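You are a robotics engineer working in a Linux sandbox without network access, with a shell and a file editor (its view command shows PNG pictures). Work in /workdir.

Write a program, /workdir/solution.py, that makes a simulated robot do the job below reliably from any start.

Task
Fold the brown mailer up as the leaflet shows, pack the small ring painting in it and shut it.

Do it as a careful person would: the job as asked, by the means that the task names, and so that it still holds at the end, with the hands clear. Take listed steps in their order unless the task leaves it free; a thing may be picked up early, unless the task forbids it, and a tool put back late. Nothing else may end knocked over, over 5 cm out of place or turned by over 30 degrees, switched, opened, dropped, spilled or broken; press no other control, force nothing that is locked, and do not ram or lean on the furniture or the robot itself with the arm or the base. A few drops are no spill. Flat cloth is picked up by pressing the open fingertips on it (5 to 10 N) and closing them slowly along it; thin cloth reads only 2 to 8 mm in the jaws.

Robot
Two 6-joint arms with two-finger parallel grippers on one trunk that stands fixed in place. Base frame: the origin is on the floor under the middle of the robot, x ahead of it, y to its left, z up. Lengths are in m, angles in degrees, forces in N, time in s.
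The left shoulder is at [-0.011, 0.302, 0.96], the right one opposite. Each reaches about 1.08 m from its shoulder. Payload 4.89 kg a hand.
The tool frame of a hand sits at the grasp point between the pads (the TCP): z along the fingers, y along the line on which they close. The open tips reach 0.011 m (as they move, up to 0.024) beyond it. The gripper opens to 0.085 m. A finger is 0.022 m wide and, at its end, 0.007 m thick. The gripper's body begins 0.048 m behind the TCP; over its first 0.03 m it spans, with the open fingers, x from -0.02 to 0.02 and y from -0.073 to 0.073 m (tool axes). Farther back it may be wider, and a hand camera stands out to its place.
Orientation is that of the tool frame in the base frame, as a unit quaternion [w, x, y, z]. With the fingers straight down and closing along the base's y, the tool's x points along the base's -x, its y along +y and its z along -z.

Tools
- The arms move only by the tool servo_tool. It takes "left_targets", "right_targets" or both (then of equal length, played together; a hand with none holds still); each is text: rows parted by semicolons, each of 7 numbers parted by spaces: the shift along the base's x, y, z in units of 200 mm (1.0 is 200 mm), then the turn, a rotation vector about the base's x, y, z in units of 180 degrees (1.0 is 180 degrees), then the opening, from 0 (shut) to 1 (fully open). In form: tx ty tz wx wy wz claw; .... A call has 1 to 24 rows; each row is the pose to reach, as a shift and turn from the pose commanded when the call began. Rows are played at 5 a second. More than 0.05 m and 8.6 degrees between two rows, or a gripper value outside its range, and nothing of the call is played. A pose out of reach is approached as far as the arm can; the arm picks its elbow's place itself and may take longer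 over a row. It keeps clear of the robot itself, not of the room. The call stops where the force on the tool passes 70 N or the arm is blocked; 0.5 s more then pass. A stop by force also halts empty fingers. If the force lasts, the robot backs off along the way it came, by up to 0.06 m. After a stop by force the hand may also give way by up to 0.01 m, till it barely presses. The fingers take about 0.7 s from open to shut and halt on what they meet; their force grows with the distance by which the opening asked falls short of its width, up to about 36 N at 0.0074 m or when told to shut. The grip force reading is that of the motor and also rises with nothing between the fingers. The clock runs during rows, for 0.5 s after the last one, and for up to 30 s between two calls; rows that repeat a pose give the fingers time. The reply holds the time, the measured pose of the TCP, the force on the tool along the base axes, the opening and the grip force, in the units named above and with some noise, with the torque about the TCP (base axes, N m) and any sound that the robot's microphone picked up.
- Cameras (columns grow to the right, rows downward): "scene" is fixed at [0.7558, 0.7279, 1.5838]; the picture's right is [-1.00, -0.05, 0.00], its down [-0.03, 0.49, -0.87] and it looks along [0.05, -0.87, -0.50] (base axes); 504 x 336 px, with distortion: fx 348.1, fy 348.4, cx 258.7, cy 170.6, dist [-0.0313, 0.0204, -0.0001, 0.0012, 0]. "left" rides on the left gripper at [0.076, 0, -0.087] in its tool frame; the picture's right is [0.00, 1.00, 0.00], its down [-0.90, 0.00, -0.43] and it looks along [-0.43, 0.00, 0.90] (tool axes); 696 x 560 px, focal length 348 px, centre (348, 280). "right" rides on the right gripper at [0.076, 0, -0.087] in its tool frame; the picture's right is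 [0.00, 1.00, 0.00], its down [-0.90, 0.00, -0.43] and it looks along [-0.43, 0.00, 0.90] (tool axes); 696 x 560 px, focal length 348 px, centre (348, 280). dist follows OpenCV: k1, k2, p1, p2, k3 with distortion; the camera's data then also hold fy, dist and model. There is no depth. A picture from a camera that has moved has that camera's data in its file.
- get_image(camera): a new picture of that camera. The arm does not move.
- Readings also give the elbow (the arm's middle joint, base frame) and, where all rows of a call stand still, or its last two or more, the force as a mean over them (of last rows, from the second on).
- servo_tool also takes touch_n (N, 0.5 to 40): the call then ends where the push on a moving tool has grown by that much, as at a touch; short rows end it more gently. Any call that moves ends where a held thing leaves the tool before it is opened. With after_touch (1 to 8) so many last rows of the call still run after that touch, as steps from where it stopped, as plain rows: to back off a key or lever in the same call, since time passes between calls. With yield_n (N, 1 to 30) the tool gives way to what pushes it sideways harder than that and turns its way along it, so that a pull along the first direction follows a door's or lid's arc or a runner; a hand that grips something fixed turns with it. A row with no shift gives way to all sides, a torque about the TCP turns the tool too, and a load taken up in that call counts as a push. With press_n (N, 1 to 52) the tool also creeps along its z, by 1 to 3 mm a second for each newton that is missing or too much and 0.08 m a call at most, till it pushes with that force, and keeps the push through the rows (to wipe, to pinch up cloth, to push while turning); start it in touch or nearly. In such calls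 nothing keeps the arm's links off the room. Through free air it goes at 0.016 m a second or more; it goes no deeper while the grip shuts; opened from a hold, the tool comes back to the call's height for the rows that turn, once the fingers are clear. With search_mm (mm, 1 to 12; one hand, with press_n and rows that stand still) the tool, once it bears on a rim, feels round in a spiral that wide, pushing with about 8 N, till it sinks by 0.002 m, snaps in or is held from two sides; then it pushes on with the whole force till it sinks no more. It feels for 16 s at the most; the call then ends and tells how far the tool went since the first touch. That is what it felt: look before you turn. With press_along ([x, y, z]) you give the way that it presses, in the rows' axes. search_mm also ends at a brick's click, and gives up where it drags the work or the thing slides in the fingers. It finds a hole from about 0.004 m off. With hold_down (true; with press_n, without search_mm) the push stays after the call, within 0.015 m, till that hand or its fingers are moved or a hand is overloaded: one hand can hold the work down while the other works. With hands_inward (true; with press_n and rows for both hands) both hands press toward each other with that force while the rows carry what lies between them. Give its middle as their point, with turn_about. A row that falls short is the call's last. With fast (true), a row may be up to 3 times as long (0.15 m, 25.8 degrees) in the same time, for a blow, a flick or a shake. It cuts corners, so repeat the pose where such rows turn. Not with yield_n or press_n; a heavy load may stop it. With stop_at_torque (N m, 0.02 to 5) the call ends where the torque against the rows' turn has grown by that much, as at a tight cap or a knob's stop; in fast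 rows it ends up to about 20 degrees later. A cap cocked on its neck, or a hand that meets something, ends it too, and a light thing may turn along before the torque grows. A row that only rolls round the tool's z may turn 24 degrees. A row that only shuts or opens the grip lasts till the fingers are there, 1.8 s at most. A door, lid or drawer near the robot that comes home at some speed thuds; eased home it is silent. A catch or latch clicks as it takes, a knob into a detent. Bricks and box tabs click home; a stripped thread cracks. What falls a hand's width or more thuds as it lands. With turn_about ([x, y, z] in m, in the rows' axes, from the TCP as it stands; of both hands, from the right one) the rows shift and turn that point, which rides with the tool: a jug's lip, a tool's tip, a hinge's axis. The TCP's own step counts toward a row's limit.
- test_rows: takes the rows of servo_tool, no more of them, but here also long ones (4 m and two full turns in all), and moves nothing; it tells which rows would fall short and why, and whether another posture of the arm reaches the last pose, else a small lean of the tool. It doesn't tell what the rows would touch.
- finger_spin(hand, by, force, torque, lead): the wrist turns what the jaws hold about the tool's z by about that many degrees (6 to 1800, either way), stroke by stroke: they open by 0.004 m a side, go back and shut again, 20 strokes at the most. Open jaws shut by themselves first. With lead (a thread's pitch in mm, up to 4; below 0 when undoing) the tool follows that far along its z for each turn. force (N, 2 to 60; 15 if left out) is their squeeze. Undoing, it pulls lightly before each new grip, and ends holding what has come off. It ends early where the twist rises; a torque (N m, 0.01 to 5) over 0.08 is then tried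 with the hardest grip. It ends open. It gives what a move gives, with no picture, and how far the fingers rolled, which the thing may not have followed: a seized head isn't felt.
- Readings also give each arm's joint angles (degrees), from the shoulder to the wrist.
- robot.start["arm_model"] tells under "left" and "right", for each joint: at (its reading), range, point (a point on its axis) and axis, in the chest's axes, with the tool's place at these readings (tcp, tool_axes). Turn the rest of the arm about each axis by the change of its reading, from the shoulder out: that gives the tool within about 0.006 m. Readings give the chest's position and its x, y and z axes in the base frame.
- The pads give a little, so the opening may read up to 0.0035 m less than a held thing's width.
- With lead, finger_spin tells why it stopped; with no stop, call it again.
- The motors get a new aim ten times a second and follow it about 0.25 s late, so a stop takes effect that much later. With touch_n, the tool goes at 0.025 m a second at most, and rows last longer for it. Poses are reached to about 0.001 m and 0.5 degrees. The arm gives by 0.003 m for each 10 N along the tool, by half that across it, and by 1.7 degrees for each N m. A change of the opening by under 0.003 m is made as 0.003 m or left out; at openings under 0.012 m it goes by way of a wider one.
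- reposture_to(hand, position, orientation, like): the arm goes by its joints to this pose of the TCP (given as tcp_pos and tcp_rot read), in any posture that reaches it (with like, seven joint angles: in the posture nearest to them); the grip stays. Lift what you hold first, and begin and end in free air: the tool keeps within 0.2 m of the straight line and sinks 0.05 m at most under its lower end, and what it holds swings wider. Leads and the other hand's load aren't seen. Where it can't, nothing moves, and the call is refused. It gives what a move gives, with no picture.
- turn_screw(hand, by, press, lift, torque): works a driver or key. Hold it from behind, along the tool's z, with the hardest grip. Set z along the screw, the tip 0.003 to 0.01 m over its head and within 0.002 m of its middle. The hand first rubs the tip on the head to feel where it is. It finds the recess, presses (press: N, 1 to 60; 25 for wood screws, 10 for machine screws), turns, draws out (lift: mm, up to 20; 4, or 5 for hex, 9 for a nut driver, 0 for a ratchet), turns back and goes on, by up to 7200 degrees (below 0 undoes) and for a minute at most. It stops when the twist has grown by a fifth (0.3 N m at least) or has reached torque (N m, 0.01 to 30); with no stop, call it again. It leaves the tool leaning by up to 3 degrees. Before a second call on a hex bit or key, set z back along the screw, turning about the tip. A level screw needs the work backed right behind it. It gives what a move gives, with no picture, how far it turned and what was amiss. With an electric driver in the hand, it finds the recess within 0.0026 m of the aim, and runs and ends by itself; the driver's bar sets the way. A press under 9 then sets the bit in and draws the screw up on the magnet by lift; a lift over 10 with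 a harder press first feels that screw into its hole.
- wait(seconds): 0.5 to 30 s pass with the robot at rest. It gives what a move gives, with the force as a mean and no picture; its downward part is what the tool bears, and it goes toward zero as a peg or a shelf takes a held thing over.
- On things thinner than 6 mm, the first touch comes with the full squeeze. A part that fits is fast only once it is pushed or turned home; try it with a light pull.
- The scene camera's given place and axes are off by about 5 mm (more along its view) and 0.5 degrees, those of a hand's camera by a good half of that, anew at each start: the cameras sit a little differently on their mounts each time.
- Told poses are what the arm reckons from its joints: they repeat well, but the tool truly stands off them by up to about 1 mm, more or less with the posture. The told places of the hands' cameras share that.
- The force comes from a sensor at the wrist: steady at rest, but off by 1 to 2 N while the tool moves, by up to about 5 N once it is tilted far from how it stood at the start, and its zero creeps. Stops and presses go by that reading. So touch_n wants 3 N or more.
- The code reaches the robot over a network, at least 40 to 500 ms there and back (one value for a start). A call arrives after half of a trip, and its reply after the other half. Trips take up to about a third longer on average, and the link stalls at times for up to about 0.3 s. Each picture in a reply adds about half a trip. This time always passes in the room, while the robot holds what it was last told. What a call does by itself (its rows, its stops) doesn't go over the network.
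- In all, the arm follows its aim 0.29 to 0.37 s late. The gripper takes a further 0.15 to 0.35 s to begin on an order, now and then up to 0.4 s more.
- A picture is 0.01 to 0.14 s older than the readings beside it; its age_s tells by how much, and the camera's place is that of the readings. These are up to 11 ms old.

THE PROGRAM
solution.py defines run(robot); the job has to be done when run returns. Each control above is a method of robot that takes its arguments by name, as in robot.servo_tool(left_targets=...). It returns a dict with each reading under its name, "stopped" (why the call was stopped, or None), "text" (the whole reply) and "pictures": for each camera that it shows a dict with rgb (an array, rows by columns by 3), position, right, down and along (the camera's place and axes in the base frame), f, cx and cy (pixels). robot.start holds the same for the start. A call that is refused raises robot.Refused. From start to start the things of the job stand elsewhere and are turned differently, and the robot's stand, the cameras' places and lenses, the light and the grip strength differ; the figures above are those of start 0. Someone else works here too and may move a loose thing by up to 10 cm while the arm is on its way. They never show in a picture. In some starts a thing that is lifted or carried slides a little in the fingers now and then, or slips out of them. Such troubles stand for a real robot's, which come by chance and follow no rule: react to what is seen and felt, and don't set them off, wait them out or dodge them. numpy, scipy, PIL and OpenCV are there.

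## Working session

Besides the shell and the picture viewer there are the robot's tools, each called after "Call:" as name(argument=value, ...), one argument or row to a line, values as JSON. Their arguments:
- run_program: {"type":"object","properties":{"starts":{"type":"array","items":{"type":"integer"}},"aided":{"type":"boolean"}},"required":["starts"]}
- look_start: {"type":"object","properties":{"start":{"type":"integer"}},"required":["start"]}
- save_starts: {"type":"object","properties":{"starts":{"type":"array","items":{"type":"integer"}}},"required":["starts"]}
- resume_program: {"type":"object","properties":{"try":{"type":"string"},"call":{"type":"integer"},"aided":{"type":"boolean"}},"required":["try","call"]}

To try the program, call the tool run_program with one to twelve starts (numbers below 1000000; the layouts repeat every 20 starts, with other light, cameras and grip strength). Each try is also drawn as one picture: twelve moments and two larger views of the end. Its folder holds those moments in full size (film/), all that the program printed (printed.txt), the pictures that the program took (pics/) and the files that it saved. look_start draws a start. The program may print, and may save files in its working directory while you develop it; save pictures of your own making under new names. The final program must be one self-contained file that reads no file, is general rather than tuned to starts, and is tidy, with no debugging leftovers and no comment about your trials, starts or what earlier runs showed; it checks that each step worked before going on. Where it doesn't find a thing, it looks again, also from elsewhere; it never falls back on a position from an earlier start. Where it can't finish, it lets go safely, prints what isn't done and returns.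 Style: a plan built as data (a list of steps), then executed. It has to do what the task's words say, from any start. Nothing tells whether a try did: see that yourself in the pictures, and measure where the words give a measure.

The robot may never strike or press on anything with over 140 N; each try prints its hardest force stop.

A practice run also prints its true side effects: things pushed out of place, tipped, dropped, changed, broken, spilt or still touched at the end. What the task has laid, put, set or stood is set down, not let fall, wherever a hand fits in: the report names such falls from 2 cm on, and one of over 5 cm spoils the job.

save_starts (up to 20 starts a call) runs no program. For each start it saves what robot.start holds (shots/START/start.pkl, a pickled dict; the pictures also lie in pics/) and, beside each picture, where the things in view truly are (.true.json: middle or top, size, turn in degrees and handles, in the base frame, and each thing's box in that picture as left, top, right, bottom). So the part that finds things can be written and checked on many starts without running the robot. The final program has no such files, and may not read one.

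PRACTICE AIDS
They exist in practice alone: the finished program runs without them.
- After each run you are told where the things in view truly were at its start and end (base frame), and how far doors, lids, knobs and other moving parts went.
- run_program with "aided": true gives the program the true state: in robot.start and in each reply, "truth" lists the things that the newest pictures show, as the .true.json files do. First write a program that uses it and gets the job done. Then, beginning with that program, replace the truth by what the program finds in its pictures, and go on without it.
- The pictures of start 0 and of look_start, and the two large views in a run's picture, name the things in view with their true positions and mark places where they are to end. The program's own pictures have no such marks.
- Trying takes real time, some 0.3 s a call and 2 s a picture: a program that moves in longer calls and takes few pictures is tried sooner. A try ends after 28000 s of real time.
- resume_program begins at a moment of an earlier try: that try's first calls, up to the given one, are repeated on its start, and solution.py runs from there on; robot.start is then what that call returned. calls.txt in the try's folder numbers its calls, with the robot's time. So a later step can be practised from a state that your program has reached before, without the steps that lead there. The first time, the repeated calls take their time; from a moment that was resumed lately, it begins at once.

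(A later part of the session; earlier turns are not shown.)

View /workdir/runs/123_start213/film.png

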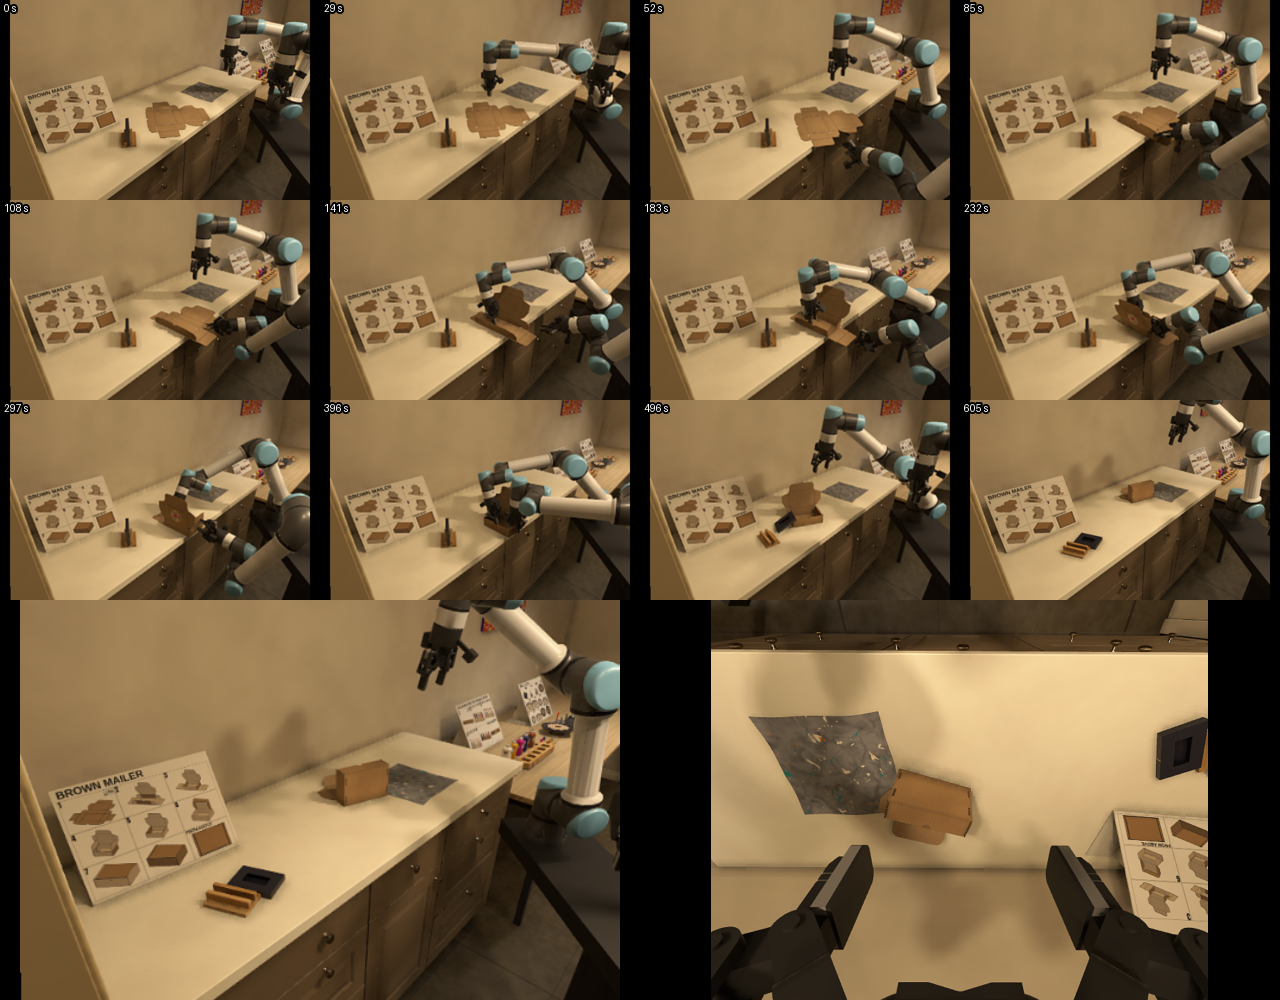

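```bash
cd /workdir && cat src/60_job.py src/70_moving.py
```

```text
# ---------------------------------------------------------------- what the robot knows

class Job:
    """The hands, and what the right hand's camera has shown of the mailer, the painting and the counter."""

    def __init__(self, robot):
        self.robot, self.room = robot, Room()
        self.left, self.right = Hand(robot, "left", self.room), Hand(robot, "right", self.room)
        self.left.other, self.right.other = self.right, self.left
        self.box, self.folds, self.locked, self.painting = None, {}, {}, None
        self.ground, self.first_views, self.height_felt = None, None, False
        self.stations = {}
        self.wary = True    # whether to glance at a thing before a hand closes in on it

    @property
    def edge(self):
        return self.room.edge

    @property
    def flat(self):
        return self.folds.get("front", 0) < 45

    def note_mailer(self, state):
        self.box, self.folds = frame_of(state), {name: state[name] for name in PANELS if state.get(name, 0) > 8}
        self.room.things["mailer"] = self.box.to_base(card_points(self.folds))

    def note_painting(self, state):
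        self.painting = state
        self.room.things["painting"] = PAINTING.rim(state)[0][::3]

    def packed(self):
        return np.abs(self.box.to_local(frame_of(self.painting).origin)[:2]).max() < BASE_V + 10

    def picture(self):
        return View(self.robot.get_image(camera="right")["pictures"]["right"], self.right)

    def view_of(self, target, azimuth=-90, span=430, slants=(18, 30, 42)):
        """A picture of the target, from as near to this azimuth (from the counter's edge) as the arm gets.

        Where the target lies too far off, the camera aims short of it.
        """
        homeward = MM * heading(bearing(self.right.arm.base - target))
        options = itertools.product(range(-120, 121, 15), slants, (0, 100, 200), range(0, 301, 60))
        for turn, slant, more, short in sorted(options, key=lambda option: np.abs(option) @ (1, 3, 1, 4)):
            pose = vantage(target + short * homeward, self.edge.yaw + azimuth + turn, slant, span + more)
            if self.right.room_at([pose], self.left.joints, in_air=True) > 5 and self.right.route(pose):
                self.right.travel(pose, settle=1)
                break
        self.left.busy = self.right.busy = False
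        return self.picture()

    def beside_painting(self, view):
        """The view without the part in which a painting that stands in the box hides the card."""
        if self.painting and self.painting["lean"] > 45 and self.packed():
            view = copy.copy(view)
            view.seen = view.seen & (cv2.dilate(PAINTING.mask(view, self.painting), np.ones((15, 15), np.uint8)) == 0)
        return view, card_evidence(view, self.edge)

    def recognise(self, view, hoped):
        """Note the mailer as the picture shows it, with or without the folds `hoped` for; tell whether it does."""
        for turns in ((0,), range(-60, 61, 20)):
            state, share = find_mailer(*self.beside_painting(view), state_of(self.box, self.folds),
                                       hoped, self.locked, turns)
            if share > 0.55:
                self.note_mailer(state)
                return True
        return False

    def look(self, hoped=None):
        """Find the mailer anew, from elsewhere and farther off if need be; return the picture that shows it."""
        middle = self.room.things["mailer"].mean(axis=0)
        for azimuth, span in ((-90, 430), (-45, 430), (-135, 430), (-90, 560)):
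            view = self.view_of(middle, azimuth, span)
            if self.recognise(view, hoped or {}):
                return view
        raise Trouble("the mailer is not to be seen")

    def look_for_painting(self):
        """Find the painting outside the box, near where it was last or else along the counter."""
        here = self.edge.to_local(self.box.origin)[0]
        spots = [painting_pose(self.painting)[0]] if self.painting else []
        for spot in spots + [self.edge.at(here + along, 150) for along in (-250, 0, -450, 300, 550)]:
            for _ in range(3):
                state, share = find_painting([self.view_of(spot, azimuth, 380) for azimuth in (-90, 0)], self.edge)
                if share < 0.1:
                    break
                aim, spot = spot, painting_pose(state)[0]
                if share > 0.28 and np.linalg.norm(spot - aim) < 0.09:
                    return self.note_painting(state)
        raise Trouble("the painting is not to be seen")

    def confirm(self, thing="mailer"):
        """Glance at the thing before a hand closes in: it has to lie where it was seen."""
        if not self.wary:
            return
        view = self.picture()
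        if thing == "painting" and not self.packed():
            share = agreement(view, painting_evidence(view, self.edge), PAINTING, self.painting)
        else:
            share = agreement(*self.beside_painting(view), MAILER, state_of(self.box, self.folds))
        if share < 0.25:
            raise Trouble(f"the {thing} is no longer where it was")


# ---------------------------------------------------------------- finding things and moving the mailer about

WORK_DEPTH = 70.0   # mm from the counter's edge to the mailer's middle: a finger then fits under its near side
PRESSED_TIP = 2.2   # mm above the counter that a fingertip reads when it presses on the flat card
DRAG_LEAD = 1.24    # the fingertips creep on the card, so they go this much farther than it is to go
# Where the flat blank can be pinched, on either side of it.
SPOTS = [(45, -88), (75, -88), (116, -85), (116, -95), (182, -28), (182, 28), (120, 86), (118, 95), (103, 190),
         (45, 256), (0, 256)]


def glimpse_blank(job):
    """The first sight of the blank and the counter's edge; the hand turns and tips till it has both."""
    hand, view = job.right, View(job.robot.start["pictures"]["right"], job.right)
    start = hand.pose
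    for tip, turn in ((0, 0), (20, 0), (20, 45), (20, -45), (35, 0), (0, 0)):
        if tip or turn or hand.pose is not start:
            hand.move((start[0], turning(UP, turn) @ turning([0, -1, 0], tip) @ start[1], FULL_OPEN), settle=1)
            view = job.picture()
        hand.brown = card_tint(view)
        state, share = find_blank(view)
        job.room.edge = find_counter_edge([view], MM * state["z"], job.left.arm.base) if share > 0.6 else None
        if job.edge:
            return job.note_mailer(state)
    raise Trouble("no flat mailer is to be seen on the counter")


def adjust_camera(job, height=None):
    """Correct the camera's mount so that all first views agree on the blank, at this height if it is known."""
    views, state = job.first_views
    spreads = dict(x=20, y=20, yaw=5, **({"z": 20} if height is None else {}))
    state, share = MAILER.fit([(view, card_evidence(view, job.edge)) for view in views],
                              state if height is None else {**state, "z": height / MM}, spreads, job.right.mount)
    if share < 0.7:
        raise Trouble("the pictures disagree on where the mailer lies")
    above = [view for view in views if job.edge.to_local(view.told_place)[1] > -30] or views
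    edge = find_counter_edge(above, MM * state["z"], job.left.arm.base, job.edge) or job.edge
    job.room.edge = Frame([*edge.origin[:2], MM * state["z"]], edge.yaw)
    job.first_views = views, state


def survey(job):
    """Look the counter over, from several sides."""
    job.right.mount[:] = 0
    if job.box is None:
        glimpse_blank(job)
    else:
        job.look()
    middle = job.box.to_base(BLANK_MIDDLE)
    views = [job.view_of(middle + MM * along * job.edge.u, azimuth)
             for along, azimuth in ((0, 0), (200, -90), (-220, -90), (0, -180))]
    job.first_views = views, state_of(job.box, {})
    adjust_camera(job)
    job.note_mailer(job.first_views[1])
    job.ground = Ground(job.edge, *job.first_views)
    painting, share = find_painting(views, job.edge)
    job.painting = painting if share > 0.05 else None
    job.look_for_painting()


def close_in(job, hand, ready, stand_off, thing="mailer"):
    """Go to the pose along the fingers, after a last glance at the thing."""
    hand.travel(backed(ready, stand_off), settle=1)
    job.confirm(thing)
    hand.approach(ready)


def shut_on(hand, thickness):
    """Shut the fingers on a thing of this thickness; it reads thicker if it lies askew between them."""
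    hand.grip(0)
    if not 0.75 * thickness - 0.5 < hand.width < thickness + 4.6:
        raise Trouble(f"the {hand.name} hand's fingers did not find what they were to hold")


def take_hold(job, hand, pose, opening, stand_off, thing="mailer"):
    close_in(job, hand, opened(pose, opening), stand_off, thing)
    shut_on(hand, CARD if thing == "mailer" else PAINTING_THICKNESS)


def let_go(hand, opening, way):
    """Open the fingers and draw them back."""
    hand.grip(opening)
    hand.move(backed(hand.pose, way))


def press_floor(job, above, force):
    """The right hand's shut fingers go to the card and press; `above` gives their pose for a height."""
    hand = job.right
    hand.travel(above(150), settle=1)
    job.confirm()
    hand.move(above(75))
    hand.approach(above(14))
    hand.touch(above(-6), 5)
    hand.press(force, hold=True)
    if hand.force[2] < force / 2 or abs(job.box.to_local(hand.tip)[2] - CARD) > 9:
        raise Trouble("the right hand did not come to bear on the card")


def drag_blank(job):
    """Press on the flat blank and draw it to the counter's edge. The press also tells the counter's height."""
    hand, box = job.right, job.box
    station = job.edge.to_local(folding_station(job).to_base(BLANK_MIDDLE))[0]
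    way = min((job.edge.at(station + along, WORK_DEPTH) - box.to_base(BLANK_MIDDLE) for along in range(-120, 161, 20)),
              key=lambda way: np.linalg.norm(way) / MM / 4 + crowding(
                  job, [Frame(box.origin + part * way, box.yaw) for part in np.linspace(0, 1, 8)]))
    spot = max(itertools.product((-40, 0, 40), (0, 30, 90)), key=lambda spot: -abs(job.edge.to_local(
        box.at(*spot) + way)[1] - WORK_DEPTH) - abs(spot[0]) - abs(spot[1] - 30))
    axes = max((tool_axes(dipping(job.edge.v, pitch), heading(job.edge.yaw + side))
                for pitch in (90, 80) for side in (-90, -45, -135, 0)),
               key=lambda axes: min(AMPLE_ROOM, hand.room_at(
                   [tip_pose(box.at(*spot, height), axes) for height in (150, 0)], job.left.joints)))
    press_floor(job, lambda height: tip_pose(box.at(*spot, height), axes), 17)
    height = hand.tip[2]
    hand.press(17, moved(hand.pose, DRAG_LEAD * way), hold=True)
    height = min(height, hand.tip[2]) - MM * PRESSED_TIP
    hand.rise(20)
    if not job.height_felt:
        adjust_camera(job, height)
        job.height_felt = True
    job.note_mailer(state_of(Frame([*(box.origin + way)[:2], job.edge.origin[2]], box.yaw), job.folds))
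    hand.move(moved(hand.pose, 0.07 * UP))


def crowding(job, frames, folds=None):
    """A cost for how near the mailer comes to other things in these places."""
    points = card_points(job.folds if folds is None else folds)
    short = [max(0.0, 25 - job.ground.gap(frame.to_base(points))) for frame in frames]
    return 5 * (max(short) + np.mean(short))


def course(job, goal, turn, middle, via=None):
    """The mailer's places on its way to the goal. It turns about its point `middle`: at `via`, or as it goes."""
    stops = [(job.box.to_base(middle), 0)] + ([] if via is None else [(via, 0), (via, turn)])
    stops += [(goal.to_base(middle), turn)]
    frames = [job.box]
    for (first, turned), (last, to_turn) in zip(stops, stops[1:]):
        count = int(np.ceil(max(np.linalg.norm(last - first) / 0.02, abs(to_turn - turned) / 7)))
        for part in np.linspace(0, 1, count + 1)[1:]:
            pivot = Frame(first + part * (last - first), job.box.yaw + turned + part * (to_turn - turned))
            frames.append(Frame(pivot.to_base(-middle), pivot.yaw))
    return frames


def blank_grips(job, frames):
    """Ways for the left hand to pinch the overhanging blank, each with its poses for as long as it overhangs."""
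    for pitch, (u, v), side, way, camera in itertools.product((0, 12), SPOTS, (1, -1), range(0, 360, 15), (1, -1)):
        overhanging = itertools.takewhile(lambda frame: job.edge.to_local(frame.at(side * u, v))[1] < -22
                                          and abs(wrap(frame.yaw + way - job.edge.yaw - 90)) < 55, frames)
        yield [tipped(pinch(frame, "base", {}, (side * u, v), way, camera, lift=0.7 + pitch / 1.4), pitch)
               for frame in overhanging]


def wall_grips(job, frames):
    """Ways for the right hand to carry the box along by its front wall."""
    for (u, way), camera in itertools.product(((0, 90), (20, 110), (-20, 70)), (1, -1)):
        yield [pinch(frame, "front", job.folds, (u, -84), way, camera, lift=0.5) for frame in frames]


def clear_of_card(job, pose):
    centres = pose[0] + MM * GRIPPER_BALLS[:, :3] @ pose[1].T
    return gap_between(centres, GRIPPER_BALLS[:, 3], job.room.things["mailer"]) > 14


def alike(job, box, place):
    miss = job.edge.to_local(box.origin) - job.edge.to_local(place.origin)
    return abs(miss[0]) < 20 and abs(miss[1]) < 8 and abs(wrap(box.yaw - place.yaw)) < 4


def longest_grip(job, hand, grips, stand_off):
    """The poses of that grip which the hand can keep up longest."""
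    best = (0, -np.inf, [])
    usable = [poses for poses in grips if poses[1:] and clear_of_card(job, poses[0])]
    for poses in sorted(usable, key=len, reverse=True):
        if len(poses) < best[0] or best[:2] >= (len(poses), AMPLE_ROOM):
            break
        rooms = list(itertools.takewhile(lambda room: room > 4, (
            hand.room_at(closing_in(pose, stand_off) + [before], hand.other.joints)
            for before, pose in zip(poses[:1] + poses, poses))))
        best = max(best, (len(rooms), min(rooms + [AMPLE_ROOM]), poses[:len(rooms)]), key=lambda option: option[:2])
    return best[2]


def stroke(job, goal, passed):
    """Slide the mailer toward the goal as far as one grip takes it, but not back to a place that it has `passed`."""
    hands, grips, middle, opening, stand_off = (([job.left], blank_grips, BLANK_MIDDLE, 38, 80) if job.flat else
                                                ([job.right, job.left], wall_grips, np.zeros(3), 31, 55))
    turn, along = wrap(goal.yaw - job.box.yaw), job.edge.to_local(goal.to_base(middle))[0]
    vias = [None] + [job.edge.at(along + u, depth) for u in range(-120, 161, 20)
                     for depth in ([WORK_DEPTH] if job.flat else [WORK_DEPTH, 50, 130])]
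    courses = [course(job, goal, way, middle, via) for via in vias for way in (turn, turn - np.sign(turn) * 360)]
    rated = sorted(((3 * len(frames) + crowding(job, frames), frames) for frames in courses), key=lambda pair: pair[0])
    for hand in hands:
        options = []
        for cost, frames in rated[:16]:
            poses = longest_grip(job, hand, grips(job, frames), stand_off)
            end, remaining = frames[len(poses) - 1], len(frames) - len(poses)
            if len(poses) >= min(4, len(frames)) and not any(alike(job, end, place) for place in passed):
                options.append((cost + 3 * remaining, poses, end))
                if job.flat or not remaining:
                    break
        if options:
            _, poses, end = min(options, key=lambda option: option[0])
            take_hold(job, hand, poses[0], opening, stand_off)
            hand.move(*poses[1:])
            job.note_mailer(state_of(end, job.folds))
            return let_go(hand, opening, stand_off)
        hand.go_home()
    raise Trouble("no grip is found that would move the mailer on")


def bring(job, goal):
    """Slide the mailer about till it is seen at the goal."""
    passed = []
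    while not alike(job, job.box, goal):
        if len(passed) == 10:
            raise Trouble("the mailer does not get to where it is needed")
        passed.append(job.box)
        if job.flat and job.edge.to_local(job.box.to_base(BLANK_MIDDLE))[1] > WORK_DEPTH + 30:
            drag_blank(job)
        else:
            stroke(job, goal, passed)
        job.look()


def room_for(tasks):
    """The least room that the tasks leave: each is a hand, its poses, and the pose of the other hand meanwhile."""
    room = AMPLE_ROOM + 6
    for hand, poses, other in tasks:
        beside = None if other is None else hand.other.arm.solve(other)
        room = min(room, hand.room_at(poses, beside))
    return room


def worth(room):
    """What room is worth against other costs: the first few degrees count most."""
    return min(10 * room, 100 * room - 180)


def places(job, shifts, depths, turns):
    """Places for the mailer: shifted along the counter from where it is, at a depth from the edge, and turned."""
    here = job.edge.to_local(job.box.origin)[0]
    return [Frame(job.edge.at(here + shift, depth), job.edge.yaw + turn)
            for shift, depth, turn in itertools.product(shifts, depths, turns)]


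def shift_to(job, place):
    return (place.origin - job.box.origin) @ job.edge.u / MM


def folding_station(job, side=1):
    """Where the tray is folded: at the counter's edge, with this side toward the robot."""
    def turned(box, side):
        return Frame(box.origin, box.yaw + 90 - 90 * side)

    def merit(place):
        tasks = [(job.left, [backed(ear_pinch(place, wall, angle), way) for angle, way in
                             ((0, 70), (0, 0), (70, 0), (WALL_OVERFOLD, 0), (86, 60))], None) for wall in ENDS]
        for near in (1, -1):
            box = turned(place, near)
            hold = floor_hold(box, near, CARD)
            tasks += [(job.right, [floor_hold(box, near, 150), hold], None),
                      (job.left, [ear_push(box, near, end, 90) for end in (1, -1)], hold),
                      (job.left, side_raise(box, near)[::8] + side_roll(box, near, (45, 90)), hold)]
        clamp = ear_clamp(box, 1)
        tasks += [(job.right, [backed(clamp, 70), clamp], None),
                  (job.left, ear_draw(box, -1)[::5] + side_squeeze(box, -1)[:1], clamp)]
        return (worth(room_for(tasks)) - crowding(job, [place], {})
                - crowding(job, [Frame(place.origin, yaw) for yaw in range(0, 360, 20)], UPRIGHT) / 3
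                - 10 * abs(wrap(place.yaw + 90 - job.edge.yaw)) - abs(shift_to(job, place)) / 20)

    if "folding" not in job.stations:
        job.stations["folding"] = max(places(job, range(-300, 301, 20), [WORK_DEPTH], (-90, -100, -80)), key=merit)
    return turned(job.stations["folding"], side)


def turned_station(job):
    return folding_station(job, -1)


def packing_station(job):
    """Where the painting is put in: well back from the edge and from its holder, with the lid behind the box."""
    def merit(box):
        packing = 2 * best_pick(job, picks, box).merit() if picks else 0
        apart = np.linalg.norm(box.origin - frame_of(job.painting).origin) / MM
        return packing - crowding(job, [box]) + job.edge.to_local(box.origin)[1] / 4 - abs(apart - 400) / 10

    if "packing" not in job.stations:
        picks = painting_picks(job)
        job.stations["packing"] = max(places(job, range(-180, 221, 40), (100, 140, 170, 200), (0, -30)), key=merit)
    return job.stations["packing"]


def closing_station(job):
    """Where the box is shut: there both hands reach its lid."""
    def merit(box):
        flap = [flap_pinch(box, 0, 0), flap_pinch(box, -18, 104)]
        tasks = [(job.right, flap, None), (job.left, [backed(tray_hold(box), 60), tray_hold(box)], None),
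                 (job.right, lid_tuck(box)[::2], None)]
        for side in (1, -1):
            holder, hold = job.left if side > 0 else job.right, lid_hold(box, side)
            tasks += [(holder, [backed(hold, 80), hold], None),
                      (holder.other, [wing_push(box, side, 0, 50), wing_push(box, side, WING_OVERFOLD)], hold)]
        return (worth(room_for(tasks)) - crowding(job, [box]) - abs(wrap(box.yaw - job.edge.yaw - 60)) / 3
                + job.edge.to_local(box.origin)[1] - abs(shift_to(job, box)) / 50)

    if "closing" not in job.stations:
        job.stations["closing"] = max(places(job, range(-180, 211, 30), (WORK_DEPTH, 50), range(30, 91, 15)), key=merit)
    return job.stations["closing"]
```

```bash
cd /workdir && cat src/80_skills.py
```

```text
# ---------------------------------------------------------------- folding, packing and shutting

OVERHANG_DEPTH = 16.0   # mm from the counter's edge to the middle of a painting that is to be pinched there
LONGEST_PUSH = 110.0    # mm that a painting is pushed between two looks


class Pick(namedtuple("Pick", "hand tilt grip room awkwardness poses", defaults=((),))):
    """A way to take the painting and, by its `poses`, to stand it in the box."""

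    def merit(self):
        return worth(self.room) / 3 - self.awkwardness


def fold_wall(job, wall):
    """The left hand takes the wall by its ear, bends it well past upright and eases it back."""
    hand, box, start = job.left, job.box, job.folds.get(wall, 0.0)
    take_hold(job, hand, ear_pinch(box, wall, start), 36, 70)
    hand.move(*[ear_pinch(box, wall, angle) for angle in np.linspace(start, WALL_OVERFOLD, 20)[1:]])
    hand.dwell()
    hand.move(*[ear_pinch(box, wall, angle) for angle in np.linspace(WALL_OVERFOLD, 90, 9)[1:]])
    hand.grip(25)
    hand.move(backed(hand.pose, 60), moved(backed(hand.pose, 60), 0.05 * box.u))


def hold_floor(job, side):
    box = job.box
    press_floor(job, lambda height: floor_hold(box, side, height), 20)


def leave_floor(job):
    job.right.rise(15)
    job.right.move(moved(job.right.pose, 0.13 * UP))


def fold_ears(job, side):
    """The right hand holds the floor down; the left one sweeps both ears of this side into the box."""
    hand, box = job.left, job.box
    outward = MM * side * box.u
    hold_floor(job, side)
    for end in (1, -1):
        start = ear_push(box, side, end, 0, gap=16)
        arc = [ear_push(box, side, end, angle) for angle in np.linspace(0, EAR_OVERFOLD, 14)]
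        hand.travel(moved(start, 60 * outward))
        hand.move(start, *arc)
        hand.dwell()
        hand.move(moved(arc[-1], 125 * outward))
    hand.move(moved(hand.pose, 50 * outward))
    leave_floor(job)


def hold_walls(job, side):
    """Walls that lean outward would lift their ears into the side wall's way.

    So the left hand draws the walls upright by the near ears, and the right hand clamps the far ones.
    """
    hand, clamp = job.left, opened(ear_clamp(job.box, -side), 46)
    above, ready, *draw = ear_draw(job.box, side)
    job.right.travel(backed(clamp, 75))
    hand.travel(above)
    close_in(job, job.right, clamp, 75)
    hand.approach(ready)
    for pose in draw:
        hand.move(pose, shift=0.006, settle=1)
    shut_on(job.right, CARD)
    hand.move(moved(hand.pose, 0.06 * UP))


def lock_side(job, side):
    """From above it, squeeze the double wall and press its tabs into the floor; tell whether they click home."""
    hand, box = job.left, job.box
    hand.move(side_pose(box, side, 95, 17, 90, 45), shift=0.008)
    hand.sounds = ""
    hand.move(*side_squeeze(box, side), settle=5)
    if hand.width > 16:
        raise Trouble("the inner wall did not go down into the box")
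    hand.grip(30)
    hand.move(side_pose(box, side, 105, 70, 90, 30), side_pose(box, side, 87, 66, 90), settle=3)
    hand.touch(side_pose(box, side, 87, 50, 90), 5)
    hand.press(22)
    hand.rise(30)
    return "click" in hand.sounds


def roll_side(job, side):
    """The left hand raises the side wall, rolls it over the ears and locks it."""
    hand, box = job.left, job.box
    first = not job.locked
    (hold_walls if first else hold_floor)(job, side)
    ready, *raising = side_raise(box, side, 100 if job.folds.get(("outer", side), 0) < 15 else 50)
    hand.travel(ready, settle=3)
    hand.move(*raising)
    hand.move(*side_roll(box, side, range(0, 61, 6)))
    hand.move(*side_roll(box, side, range(66, 91, 6)))
    for _ in range(3):
        if lock_side(job, side):
            job.locked |= side_wall(side)
            break
        hand.move(side_pose(box, side, 100, 75, 90, 50), settle=5)
    hand.move(side_pose(box, side, 230, 100, 70))
    if first:
        let_go(job.right, 30, 90)
    else:
        leave_floor(job)


def painting_picks(job):
    """The ways to take the painting, the handiest first. A grip that is askew would turn the holder."""
    middle, axes = painting_pose(job.painting)
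    ups = [up for up in (axes[:, 1], -axes[:, 1]) if up[2] > -0.5]
    skews = range(-24, 25, 4) if job.painting["lean"] > 45 else [0]
    picks = []
    for hand, tilt, along, up, skew in itertools.product((job.right, job.left), range(20, 81, 10),
                                                         (axes[:, 0], -axes[:, 0]), ups, skews):
        grip = painting_grip(middle, turning(up, skew) @ along, up, tilt, min(FULL_OPEN, 50 + 1.5 * abs(skew)))
        fingers = finger_balls(grip[2])
        room = min(AMPLE_ROOM, hand.room_at(closing_in(grip, 70) + [moved(grip, 0.06 * UP)]),
                   job.room.gap_to_counter(grip[0] + MM * fingers[:, :3] @ grip[1].T, fingers[:, 3]))
        if room > 1:
            picks.append(Pick(hand, tilt, grip, room, skew ** 2 / 12 + abs(tilt - 40) / 8 + 2 * (hand is job.left)))
    return sorted(picks, key=Pick.merit, reverse=True)


def best_pick(job, picks, box):
    """The best of these ways with the box at this place: the arm has to pass its lid and to reach into it."""
    card, laying, best = box.to_base(card_points(job.folds)), laying_side(job, box)[0], None
    for pick, side in itertools.product(picks, (1, -1)):
        if best and best.merit() >= pick.merit():
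            break
        hand, poses = pick.hand, standing_poses(box, side, pick.tilt)
        room = min(pick.room, laying, hand.room_at(poses + [backed(poses[-1], 90)], hand.other.home_joints),
                   hand.gap_to(card, [backed(pick.grip, 70), pick.grip]) / 3)
        swing = np.abs(hand.arm.solve(poses[0]) - hand.arm.solve(pick.grip)).max() if room > 0 else 0
        option = pick._replace(room=room, awkwardness=pick.awkwardness + swing / 15, poses=poses)
        best = max(best or option, option, key=Pick.merit)
    return best


def painting_pushes(job):
    """Ways to push the lying painting toward the edge by one of its sides: merit, hand and poses of each."""
    edge, rim = job.edge, PAINTING.rim(job.painting)[0]
    along, depth, _ = edge.to_local(painting_pose(job.painting)[0])
    for quarter, pitch, hand, camera in itertools.product(range(4), (90, 75, 60, 45), (job.right, job.left), (1, -1)):
        way = heading(job.painting["yaw"] + 90 * quarter)
        length = min(LONGEST_PUSH, (depth - OVERHANG_DEPTH) / max(-way @ edge.v, 0.01))
        axes = tool_axes(dipping(heading(bearing(edge.at(along, depth) - hand.arm.base)), pitch), camera * way)
        behind = PAINTING_SIZE[quarter % 2] / 2 + PAD_HALF_WIDTH + 10 * max(0.0, -axes[:, 2] @ way)
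        low = 6 + 7 * cosd(pitch)
        tips = np.array([edge.at(along, depth, height) + MM * (ahead - behind) * way for ahead, height in
                         ((-20, 90), (-20, low), (length, low), (length - 10, low), (length - 10, 120))])
        poses = [tip_pose(tip, axes, 40.0 if pitch == 90 else 0.0) for tip in tips]
        raised = [moved(pose, 0.025 * UP) for pose in poses]
        room = min(AMPLE_ROOM, hand.room_at(poses), hand.room_at(raised, in_air=True))
        there = rim + MM * length * way
        gaps = job.ground.gap(tips[1:2]) - poses[1][2] / 2, job.ground.gap(there), job.room.gap_to_things(there, 0.0)
        yield worth(room) - 80 * way @ edge.v + pitch / 2 + 4 * np.minimum(gaps, 20).sum(), hand, poses


def push_painting(job):
    """Lying flat, the painting is too wide for the fingers, so they push it on till it overhangs the edge."""
    del job.room.things["painting"]
    _, hand, (above, behind, end, *away) = max(painting_pushes(job), key=lambda option: option[0])
    hand.travel(above)
    hand.approach(behind)
    hand.move(end, shift=0.012)
    hand.move(*away)
    job.left.go_home()


def needs_push(job):
    """The painting lies flat, clear of the box, and does not overhang yet."""
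    return (job.painting["lean"] < 45 and job.edge.to_local(painting_pose(job.painting)[0])[1] > OVERHANG_DEPTH + 6
            and gap_between(job.room.things["painting"], 0.0, job.room.things["mailer"]) > 15)


def laying_side(job, box):
    """The room, and the side that the right hand's camera is best turned away from, to lay the painting down."""
    return max((room_for([(job.right, laying_poses(box, side) + painting_descent(box, side)[::3], None)]), side)
               for side in (1, -1))


def stand_painting(job):
    """Take the painting from its holder, or from where it has slipped to, and stand it against the front wall."""
    job.look_for_painting()
    for _ in range(5):
        if not needs_push(job):
            break
        push_painting(job)
        job.look_for_painting()
    box, picks = job.box, painting_picks(job)
    if not picks or best_pick(job, picks, box).room < 1:
        del job.stations["packing"]
        raise Trouble("the painting cannot be brought to the box where that stands")
    hand, _, grip, _, _, (over, low, down) = best_pick(job, picks, box)
    take_hold(job, hand, grip, grip[2], 70, "painting")
    hand.other.go_home()
    rim = (job.room.things.pop("painting") - grip[0]) @ grip[1] / MM
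    hand.load = np.c_[rim, np.full(len(rim), 5.0)]
    hand.move(moved(hand.pose, 0.03 * UP), shift=0.01)
    hand.move(moved(hand.pose, 0.03 * UP))
    hand.travel(over)
    hand.move(low)
    hand.touch(down, 3)
    hand.load = hand.load[:0]
    job.note_painting(leaning_painting(box))
    let_go(hand, 34, 90)
    job.left.go_home()


def lay_painting(job):
    """Lay the leaning painting flat on the box's floor."""
    if job.painting["lean"] < 45:
        return
    hand, box = job.right, job.box
    side = laying_side(job, box)[1]
    middle, axes = painting_pose(job.painting)
    _, *carry, down = laying_poses(box, side)
    take_hold(job, hand, painting_grip(middle, side * box.u, axes[:, 1], 0), 40, 70, "painting")
    hand.move(*carry, shift=0.02)
    hand.touch(down, 3)
    if hand.width < PAINTING_THICKNESS / 2:
        raise Trouble("the painting has slipped from the fingers")
    for pose in painting_descent(box, side):
        hand.move(pose, settle=1)
    clear = moved(hand.pose, -0.006 * box.v)
    hand.move(clear, moved(clear, 0.12 * UP))


def fold_wing(job, side):
    """One hand holds the lid while the other sweeps this wing in."""
    box = job.box
    holder, pusher = (job.left, job.right) if side > 0 else (job.right, job.left)
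    start = wing_push(box, side, 0, gap=12)
    beside = moved(start, 0.045 * side * box.u)
    pusher.travel(moved(beside, -0.07 * box.v))
    take_hold(job, holder, lid_hold(box, side), 40, 80)
    pusher.move(beside, start, *[wing_push(box, side, angle) for angle in np.linspace(0, WING_OVERFOLD, 14)])
    pusher.dwell()
    out = wing_push(box, side, 75, gap=25)
    pusher.move(wing_push(box, side, 110), wing_push(box, side, 75), out, moved(out, 0.06 * side * box.u))
    let_go(holder, 40, 80)
    job.left.move(moved(job.left.pose, -0.1 * job.edge.v))


def fold_flap(job):
    """The left hand holds the tray while the right one bends the flap over the lid's edge."""
    hand, box, start = job.right, job.box, job.folds.get("flap", 0.0)
    hand.travel(backed(opened(flap_pinch(box, 0, start), 36), 70))
    take_hold(job, job.left, tray_hold(box), 24, 60)
    take_hold(job, hand, flap_pinch(box, 0, start), 36, 70)
    hand.move(*[flap_pinch(box, -18 * min(1, 1.5 * part), start + (104 - start) * part)
                for part in np.arange(1, 15) / 14], settle=6)
    hand.move(flap_pinch(box, -9, 80), flap_pinch(box, 0, 58))
    let_go(hand, 30, 60)
    let_go(job.left, 24, 60)
    job.left.move(moved(job.left.pose, -0.1 * box.u))


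def shut_lid(job):
    """Tuck the flap in behind the front wall and press the lid home."""
    hand, box, start = job.right, job.box, job.folds.get("lid", 0.0)
    ready, first, *rest = lid_tuck(box, start) if start < 60 else [lid_press(box, lid) for lid in (45, 62)]
    hand.travel(ready, settle=1)
    job.confirm()
    hand.approach(first)
    for pose in rest:
        hand.move(pose, shift=0.012, settle=1)
    hand.touch(moved(lid_press(box, 90), -0.004 * UP), 8)
    hand.press(15)
    hand.rise(8)
    hand.move(moved(hand.pose, 0.08 * UP))
```

```bash
cd /workdir && cat src/20_rig.py
```

```text
# ---------------------------------------------------------------- the robot

FULL_OPEN = 85.0        # mm
PAD_HALF_WIDTH = 11.0   # mm
TIP_THICKNESS = 7.0     # mm
CAMERA_PLACE = np.array([0.076, 0.0, -0.087])
ROW_SHIFT = 0.045       # m
ROW_TURN = 7.9          # degrees
ROWS_PER_CALL = 22
OUT_OF_REACH = "out of reach"
ARM_GAP = 35.0          # mm that the robot keeps between its arms
OWN_GAP = 24.0          # the same between a gripper and its own forearm
STAND_CORNER = (96.0, -153.0)   # mm ahead of and above an arm's foot: what the robot keeps free round its stand
# Ways round what lies between two poses, in mm outward and up. A load is kept over the counter.
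DETOURS = [(0, 0), (0, 70), (0, 150), (0, 240), (110, 0), (110, 130), (220, 60), (220, 240)]
CARRYING_DETOURS = [(0, 0), (0, 25), (0, 50), (0, 80), (0, 120), (0, 180), (0, 240), (60, 70), (60, 150)]
MAKING_WAY = (0, 250)   # mm aside from its home that an idle hand goes, at first and if that is not enough
AMPLE_ROOM = 9.0        # room is counted in degrees to a joint's limit, or in half the mm to a thing

# Balls that cover an arm: (count, radius) for each link from the foot out, and (x, y, z, radius)
# in the tool's axes for the gripper behind its fingers. Radii and places are in mm.
LINK_BALLS = [(2, 75), (1, 108), (6, 66), (2, 65), (7, 48), (2, 50), (2, 45), (4, 42)]
UPPER_ARM, FOREARM, WRIST, GRIPPER, CAMERA = 3, 11, 18, 26, 29     # the first ball of each
GRIPPER_BALLS = np.array([(0, 45, -60, 22), (0, -45, -60, 22), (0, 0, -68, 22), (48, 0, -98, 18), (78, 0, -96, 20)])
BODY_RADII = np.r_[[radius for count, radius in LINK_BALLS for _ in range(count)], GRIPPER_BALLS[:, 3]]


def tip_reach(opening):
    """How far (mm) the fingertips stand beyond the TCP at this opening (mm)."""
    return np.sqrt(57.5 ** 2 - (opening / 2 - 5.7) ** 2) - 33.0


def tip_pose(point, axes, opening=0.0):
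    """The pose (TCP in m, tool axes, opening in mm) that puts the middle of the fingertips on `point`."""
    return point - MM * tip_reach(opening) * axes[:, 2], axes, opening


def finger_balls(opening):
    half, tip = opening / 2, tip_reach(opening)
    return np.array([(0, side * y, z, radius) for side in (1, -1)
                     for y, z, radius in ((half + 4, tip - 9, 12), (half + 12, tip - 34, 20))])


def gap_between(centres, radii, other_centres, other_radii=0.0):
    """The least gap (mm) between two sets of balls."""
    return ((distance.cdist(centres, other_centres) / MM - other_radii).min(axis=1) - radii).min()


def moved(pose, shift):
    return pose[0] + shift, pose[1], pose[2]


def opened(pose, opening):
    return pose[0], pose[1], opening


def tipped(pose, pitch):
    """The pose turned about the TCP so that the fingers point `pitch` degrees farther down."""
    place, axes, opening = pose
    return place, turning(unit(cross(UP, axes[:, 2])), pitch) @ axes, opening


def backed(pose, way):
    """The pose drawn back along the fingers by `way` mm. Level fingers also dip, so that the wrist clears the stand."""
    fingers = pose[1][:, 2]
    return moved(tipped(pose, way / 4) if abs(fingers[2]) < 0.1 else pose, -MM * way * fingers)


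def closing_in(pose, way):
    """Poses along the last `way` mm to this one."""
    return [backed(pose, part * way) for part in (1, 0.7, 0.4, 0)]


def densify(start, poses, shift=ROW_SHIFT, turn=ROW_TURN):
    """Rows that lead from `start` through `poses` in steps no longer than given."""
    rows = []
    for pose in poses:
        step, spin = pose[0] - start[0], rotvec(pose[1] @ start[1].T)
        count = int(max(1, np.ceil(np.linalg.norm(step) / shift - 1e-6),
                        np.ceil(np.degrees(np.linalg.norm(spin)) / turn - 1e-6)))
        for part in np.arange(1, count + 1) / count:
            rows.append((start[0] + part * step, from_rotvec(part * spin) @ start[1], pose[2]))
        start = pose
    return rows


def first_row(words):
    """The number of the first row that the robot's words name."""
    return int(re.search(r"row (\d+)", words)[1])


class Arm:
    """Kinematics of one arm, used to choose between ways of doing a move."""

    def __init__(self, model, chest):
        self.used = [i for i, axis in enumerate(model["axis"]) if np.any(axis)]
        self.zero = np.array(model["at"])[self.used]
        self.range = np.array(model["range"])[self.used]
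        self.points = np.array(model["point"])[self.used] + chest
        self.axes = np.array([unit(model["axis"][i]) for i in self.used])
        self.tcp = np.array(model["tcp"]) + chest
        self.tool = np.array(model["tool_axes"]).T
        self.base = self.points[0]

    def forward(self, joints):
        """TCP, tool axes, and the point and axis of every joint."""
        turn, shift, points, axes = np.eye(3), np.zeros(3), [], []
        for point, axis, angle in zip(self.points, self.axes, joints - self.zero):
            points.append(turn @ point + shift)
            axes.append(turn @ axis)
            turn = turn @ turning(axis, angle)
            shift = points[-1] - turn @ point
        return turn @ self.tcp + shift, turn @ self.tool, np.array(points), np.array(axes)

    def solve(self, pose):
        """The joint angles that give the pose in the arm's present posture, or None if it is too far."""
        p, a = self.points, self.axes
        centre = p[4] + a[4] * ((p[5] - p[4]) @ a[4])
        spin = pose[1] @ self.tool.T
        wrist = pose[0] + spin @ (centre - self.tcp) - p[0]
        offset = (centre - p[0]) @ a[1] / np.hypot(wrist[0], wrist[1])
        if abs(offset) >= 1:
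            return None
        across = np.sign(cross(centre - p[0], a[1])[2]) * np.degrees(np.arccos(offset))
        pan = angle_about(a[0], a[1], heading(bearing(wrist) + across))
        undo = turning(a[0], -pan)
        wrist, spin = undo @ wrist + p[0], undo @ spin
        pitch = angle_about(a[1], cross(a[1], a[5]), cross(a[1], spin @ a[5]))
        pitched = turning(a[1], pitch)
        yaw = angle_about(a[4], a[5], pitched.T @ spin @ a[5])
        roll = angle_about(a[5], a[4], (pitched @ turning(a[4], yaw)).T @ spin @ a[4])
        upper, fore, span = (v - a[1] * (v @ a[1]) for v in
                             (p[2] - p[1], p[3] - p[2], wrist - pitched @ (centre - p[3]) - p[1]))
        bend = (span @ span - upper @ upper - fore @ fore) / (2 * np.sqrt((upper @ upper) * (fore @ fore)))
        if abs(bend) >= 1:
            return None
        bent = angle_about(a[1], upper, fore)
        elbow = np.sign(bent) * np.degrees(np.arccos(bend)) - bent
        lift = angle_about(a[1], upper + turning(a[1], elbow) @ fore, span)
        change = [pan, lift, elbow * (a[2] @ a[1]), (pitch - lift - elbow) * (a[3] @ a[1]), yaw, roll]
        middle = self.range.mean(axis=1)
        return middle + wrap(self.zero + change - middle)

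    def slack(self, joints):
        """Degrees left to the nearest joint limit or to the wrist's singularity."""
        wrist = min(abs(joints[4]), 180 - abs(joints[4])) - 10
        return min((joints - self.range[:, 0]).min(), (self.range[:, 1] - joints).min(), wrist)

    def body(self, joints):
        """Centres of the balls that cover the arm and its gripper; their radii are BODY_RADII."""
        tcp, tool, p, axes = self.forward(joints)
        elbow = p[2] + axes[2] * ((p[1] - p[2]) @ axes[2])
        knuckle, palm = p[5] - 0.12 * tool[:, 2], tcp - 0.1 * tool[:, 2]
        chain = np.array([p[0] - 0.15 * UP, p[0], p[1], elbow, p[2], p[3], p[4], knuckle, palm])
        links = [chain[i] + np.outer(np.arange(1, count + 1) / count, chain[i + 1] - chain[i])
                 for i, (count, _) in enumerate(LINK_BALLS)]
        return np.vstack(links + [tcp + MM * GRIPPER_BALLS[:, :3] @ tool.T])

    def gap_to_stand(self, centres, radii):
        ahead, above = np.maximum((centres - self.base)[:, ::2] / MM - STAND_CORNER, 0).T
        return (np.hypot(ahead, above) - radii).min()


class Room:
    """What the arms keep clear of. The edge's frame has u along the counter's edge and v into it."""

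    def __init__(self):
        self.edge = None
        self.things = {}    # name -> points that cover it

    def gap_to_counter(self, centres, radii):
        if self.edge is None:
            return np.inf
        local = self.edge.to_local(centres)
        return (np.hypot(np.minimum(local[:, 1], 0), np.maximum(local[:, 2], 0)) - radii).min()

    def gap_to_things(self, centres, radii):
        return min((gap_between(centres, radii, points) for points in self.things.values()), default=np.inf)


class Hand:
    """One arm with its gripper and camera."""

    def __init__(self, robot, name, room):
        self.robot, self.name, self.room, self.other = robot, name, room, None
        self.arm = Arm(robot.start["arm_model"][name], np.array(robot.start["chest position"]))
        self.reply = robot.start
        self.pose = self.home = self.measured(min(FULL_OPEN, self.width))
        self.home_joints, self.foot = self.joints, self.arm.body(self.joints)[:UPPER_ARM]
        self.busy = False               # at work, so that it cannot make way for the other hand
        self.load = np.empty((0, 4))    # balls that cover what is carried, as GRIPPER_BALLS
        self.barred = []                # poses at which the robot has found itself in its own way
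        self.sounds = ""
        self.mount, self.brown = np.zeros(6), None  # the camera's error, and the tint of card in it

    def read(self, key):
        return self.reply[f"{self.name}_{key}"]

    def measured(self, opening):
        w, x, y, z = self.read("tcp_rot")
        return np.array(self.read("tcp_pos")), Rotation.from_quat([x, y, z, w]).as_matrix(), opening

    @property
    def width(self):
        return self.read("gripper_width") / MM

    @property
    def tip(self):
        place, axes, _ = self.measured(0)
        return place + MM * tip_reach(self.width) * axes[:, 2]

    @property
    def joints(self):
        return np.array(self.read("joint angles"))[self.arm.used]

    @property
    def force(self):
        return np.array(self.reply.get(f"{self.name}_mean force", self.read("ft_force")))

    def send(self, rows, **options):
        """Play the rows of one call. Returns the robot's words on those that fell short, if any did."""
        text = ";".join(
            " ".join(f"{x:.5f}" for x in (*(place - self.pose[0]) / 0.2,
                                          *rotvec(axes @ self.pose[1].T) / np.pi, opening / FULL_OPEN))
            for place, axes, opening in rows)
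        self.reply = self.robot.servo_tool(**{f"{self.name}_targets": text}, **options)
        self.sounds += f" {self.reply.get('heard', '')}"
        short = "".join(words for key, words in self.reply.items() if OUT_OF_REACH in key)
        self.pose = self.measured(rows[-1][2]) if short or self.reply["stopped"] or "press_n" in options else rows[-1]
        return short

    def play(self, rows, **options):
        """Play rows, in as many calls as they need; tell why they stopped early, if they did."""
        while rows:
            start, chunk, rows = self.pose, rows[:ROWS_PER_CALL], rows[ROWS_PER_CALL:]
            short, why = self.send(chunk, **options), self.reply["stopped"]
            if short and np.linalg.norm(self.pose[0] - chunk[-1][0]) > 0.012:
                # An arm that stays at the end of its room may swing into another posture, so it goes back.
                self.barred += chunk[-1:] * ("robot's body" in short)
                self.send(densify(self.pose, [start, *chunk][first_row(short) - 1:-1][::-1])[:ROWS_PER_CALL + 2])
                return OUT_OF_REACH
            if why and "left the tool" in why and not len(self.load):
                # Card that pried the fingers apart has sprung free: nothing was lost.
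                rows = chunk[first_row(why) - 1:] + rows
            elif why:
                if "left the tool" in why:
                    self.load = self.load[:0]
                return why
            if short or why:
                rows = densify(self.pose, rows[:1]) + rows[1:]
        return None

    def go_home(self, aside=0):
        """Go to where the hand began, or `aside` mm farther from the other arm."""
        goal = moved(opened(self.home, self.pose[2]), MM * aside * unit(self.arm.base - self.other.arm.base))
        if np.linalg.norm(self.pose[0] - goal[0]) > 0.01:
            self.play(self.route(goal))

    def clear_way(self, rows):
        """The other arm makes way if it is idle and these rows would come near it."""
        for aside, need in zip(MAKING_WAY, (AMPLE_ROOM, 2)):
            if not self.other.busy and self.room_at(rows, self.other.joints) < min(need, self.room_at(rows)):
                self.other.go_home(aside)

    def move(self, *poses, shift=ROW_SHIFT, settle=0):
        """Go through the poses on straight lines; the move has to run to its end."""
        rows = densify(self.pose, poses, shift)
        self.clear_way(rows)
        why = self.play(rows + rows[-1:] * settle)
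        if why:
            raise Trouble(f"the {self.name} hand was stopped ({why})")

    def touch(self, pose, force):
        """Move toward the pose until the tool meets something; tell whether it did."""
        rows = densify(self.pose, [pose])
        self.clear_way(rows)
        return self.play(rows, touch_n=force) is not None

    def approach(self, pose):
        """Go to the pose, giving up at the first touch."""
        if self.touch(pose, 9):
            raise Trouble(f"the {self.name} hand met something on its way")

    def dwell(self):
        """Stay as long as a crease needs to take its set."""
        self.move(self.pose, settle=18)

    def grip(self, opening):
        """Open or shut the fingers where they are."""
        self.play([opened(self.pose, opening)] * 3)

    def press(self, force, *poses, hold=False):
        """Push down with this force, where the hand is or along the poses."""
        rows = densify(self.pose, poses, shift=0.009) or [self.pose] * 6
        self.play(rows, press_n=force, press_along=[0, 0, -1], hold_down=hold)

    def rise(self, height):
        """Go straight up by `height` mm from a press, and take the aim from where the tool then is."""
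        self.move(moved(self.pose, UP * height * MM), settle=1)
        self.pose = self.measured(self.pose[2])

    def room_at(self, poses, beside=None, in_air=False):
        """The least room that the poses leave beside the other arm at these joint angles, or else beside its foot.

        In the air the fingers and their load count too, and so do the things on the counter.
        """
        room, last = np.inf, None
        other = self.other.foot if beside is None else self.other.arm.body(beside)
        for pose in poses:
            joints = self.arm.solve(pose)
            if joints is None or (last is not None and np.abs(joints - last).max() > 150):
                return -np.inf
            if any(np.abs(pose[0] - place).max() < 0.015 and np.abs(pose[1] - axes).max() < 0.15
                   for place, axes, _ in self.barred):
                return -np.inf
            centres, radii, last = self.arm.body(joints), BODY_RADII, joints
            gap = min(gap_between(centres, radii, other, radii[:len(other)]) - ARM_GAP,
                      gap_between(centres[GRIPPER:CAMERA], radii[GRIPPER:CAMERA],
                                  centres[FOREARM:WRIST], radii[FOREARM:WRIST]) - OWN_GAP)
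            if in_air:
                balls = np.vstack([finger_balls(pose[2]), self.load])
                centres = np.vstack([centres, pose[0] + MM * balls[:, :3] @ pose[1].T])
                radii = np.r_[radii, balls[:, 3]]
                gap = min(gap, self.room.gap_to_things(centres[FOREARM:], radii[FOREARM:]))
            gap = min(gap, self.room.gap_to_counter(centres[UPPER_ARM:], radii[UPPER_ARM:]),
                      self.arm.gap_to_stand(centres[FOREARM:], radii[FOREARM:]))
            room = min(room, self.arm.slack(joints), gap / 2)
        return room

    def gap_to(self, points, poses):
        """The least distance (mm) between these points and the arm, up to the gripper's body, at poses in reach."""
        return min(gap_between(self.arm.body(self.arm.solve(pose)), BODY_RADII, points) for pose in poses)

    def swing(self, start, goal):
        """Rows along the straight line to `goal`, the wrist turning the way its joints allow."""
        first, last = self.arm.solve(start), self.arm.solve(goal)
        if first is None or last is None:
            return densify(start, [goal])
        count = int(np.abs(last - first).max() // 30) + 1
        return densify(start, [(start[0] + part * (goal[0] - start[0]),
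                                self.arm.forward(first + part * (last - first))[1], goal[2])
                               for part in np.arange(1, count) / count] + [goal])

    def route(self, goal):
        """The shortest rows to `goal` through free air that leave ample room, or None if there are none."""
        def room(rows):
            return self.room_at(rows, self.other.joints, in_air=True)

        if self.room_at([goal], self.other.joints) < 0:
            return None
        ways, enough = (CARRYING_DETOURS, AMPLE_ROOM / 2) if len(self.load) else (DETOURS, AMPLE_ROOM)
        detours = [MM * (up * UP - out * self.room.edge.v) for out, up in ways]
        ends = min(enough, room([self.pose]), room([goal])) - 1
        best, most = None, min(0, ends)
        for first, last in sorted(itertools.product(detours, detours), key=lambda pair: np.abs(pair).sum()):
            start, end = moved(self.pose, first), moved(goal, last)
            rows = densify(self.pose, [start] * int(first.any())) + self.swing(start, end)
            rows += densify(end, [goal] * int(last.any()))
            left = room(densify(self.pose, rows, shift=0.025))
            if left > most:
                best, most = rows, left
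            if most >= ends and best:
                break
        return best

    def travel(self, goal, settle=0):
        """Go to `goal` through free air. If the way is barred, an idle arm and then an empty one go home first."""
        self.busy = True
        remedies = [(self.other, aside) for aside in MAKING_WAY if not self.other.busy]
        for hand, aside in [(None, 0)] + remedies + [(self, 0)] * (not len(self.load)):
            if hand:
                hand.go_home(aside)
            rows = self.route(goal)
            why = self.play(rows + rows[-1:] * settle) if rows else OUT_OF_REACH
            if why is None:
                return
            if why != OUT_OF_REACH:
                raise Trouble(f"the {self.name} hand was stopped ({why})")
        raise Trouble(f"the {self.name} arm finds no way to where it is needed")
```

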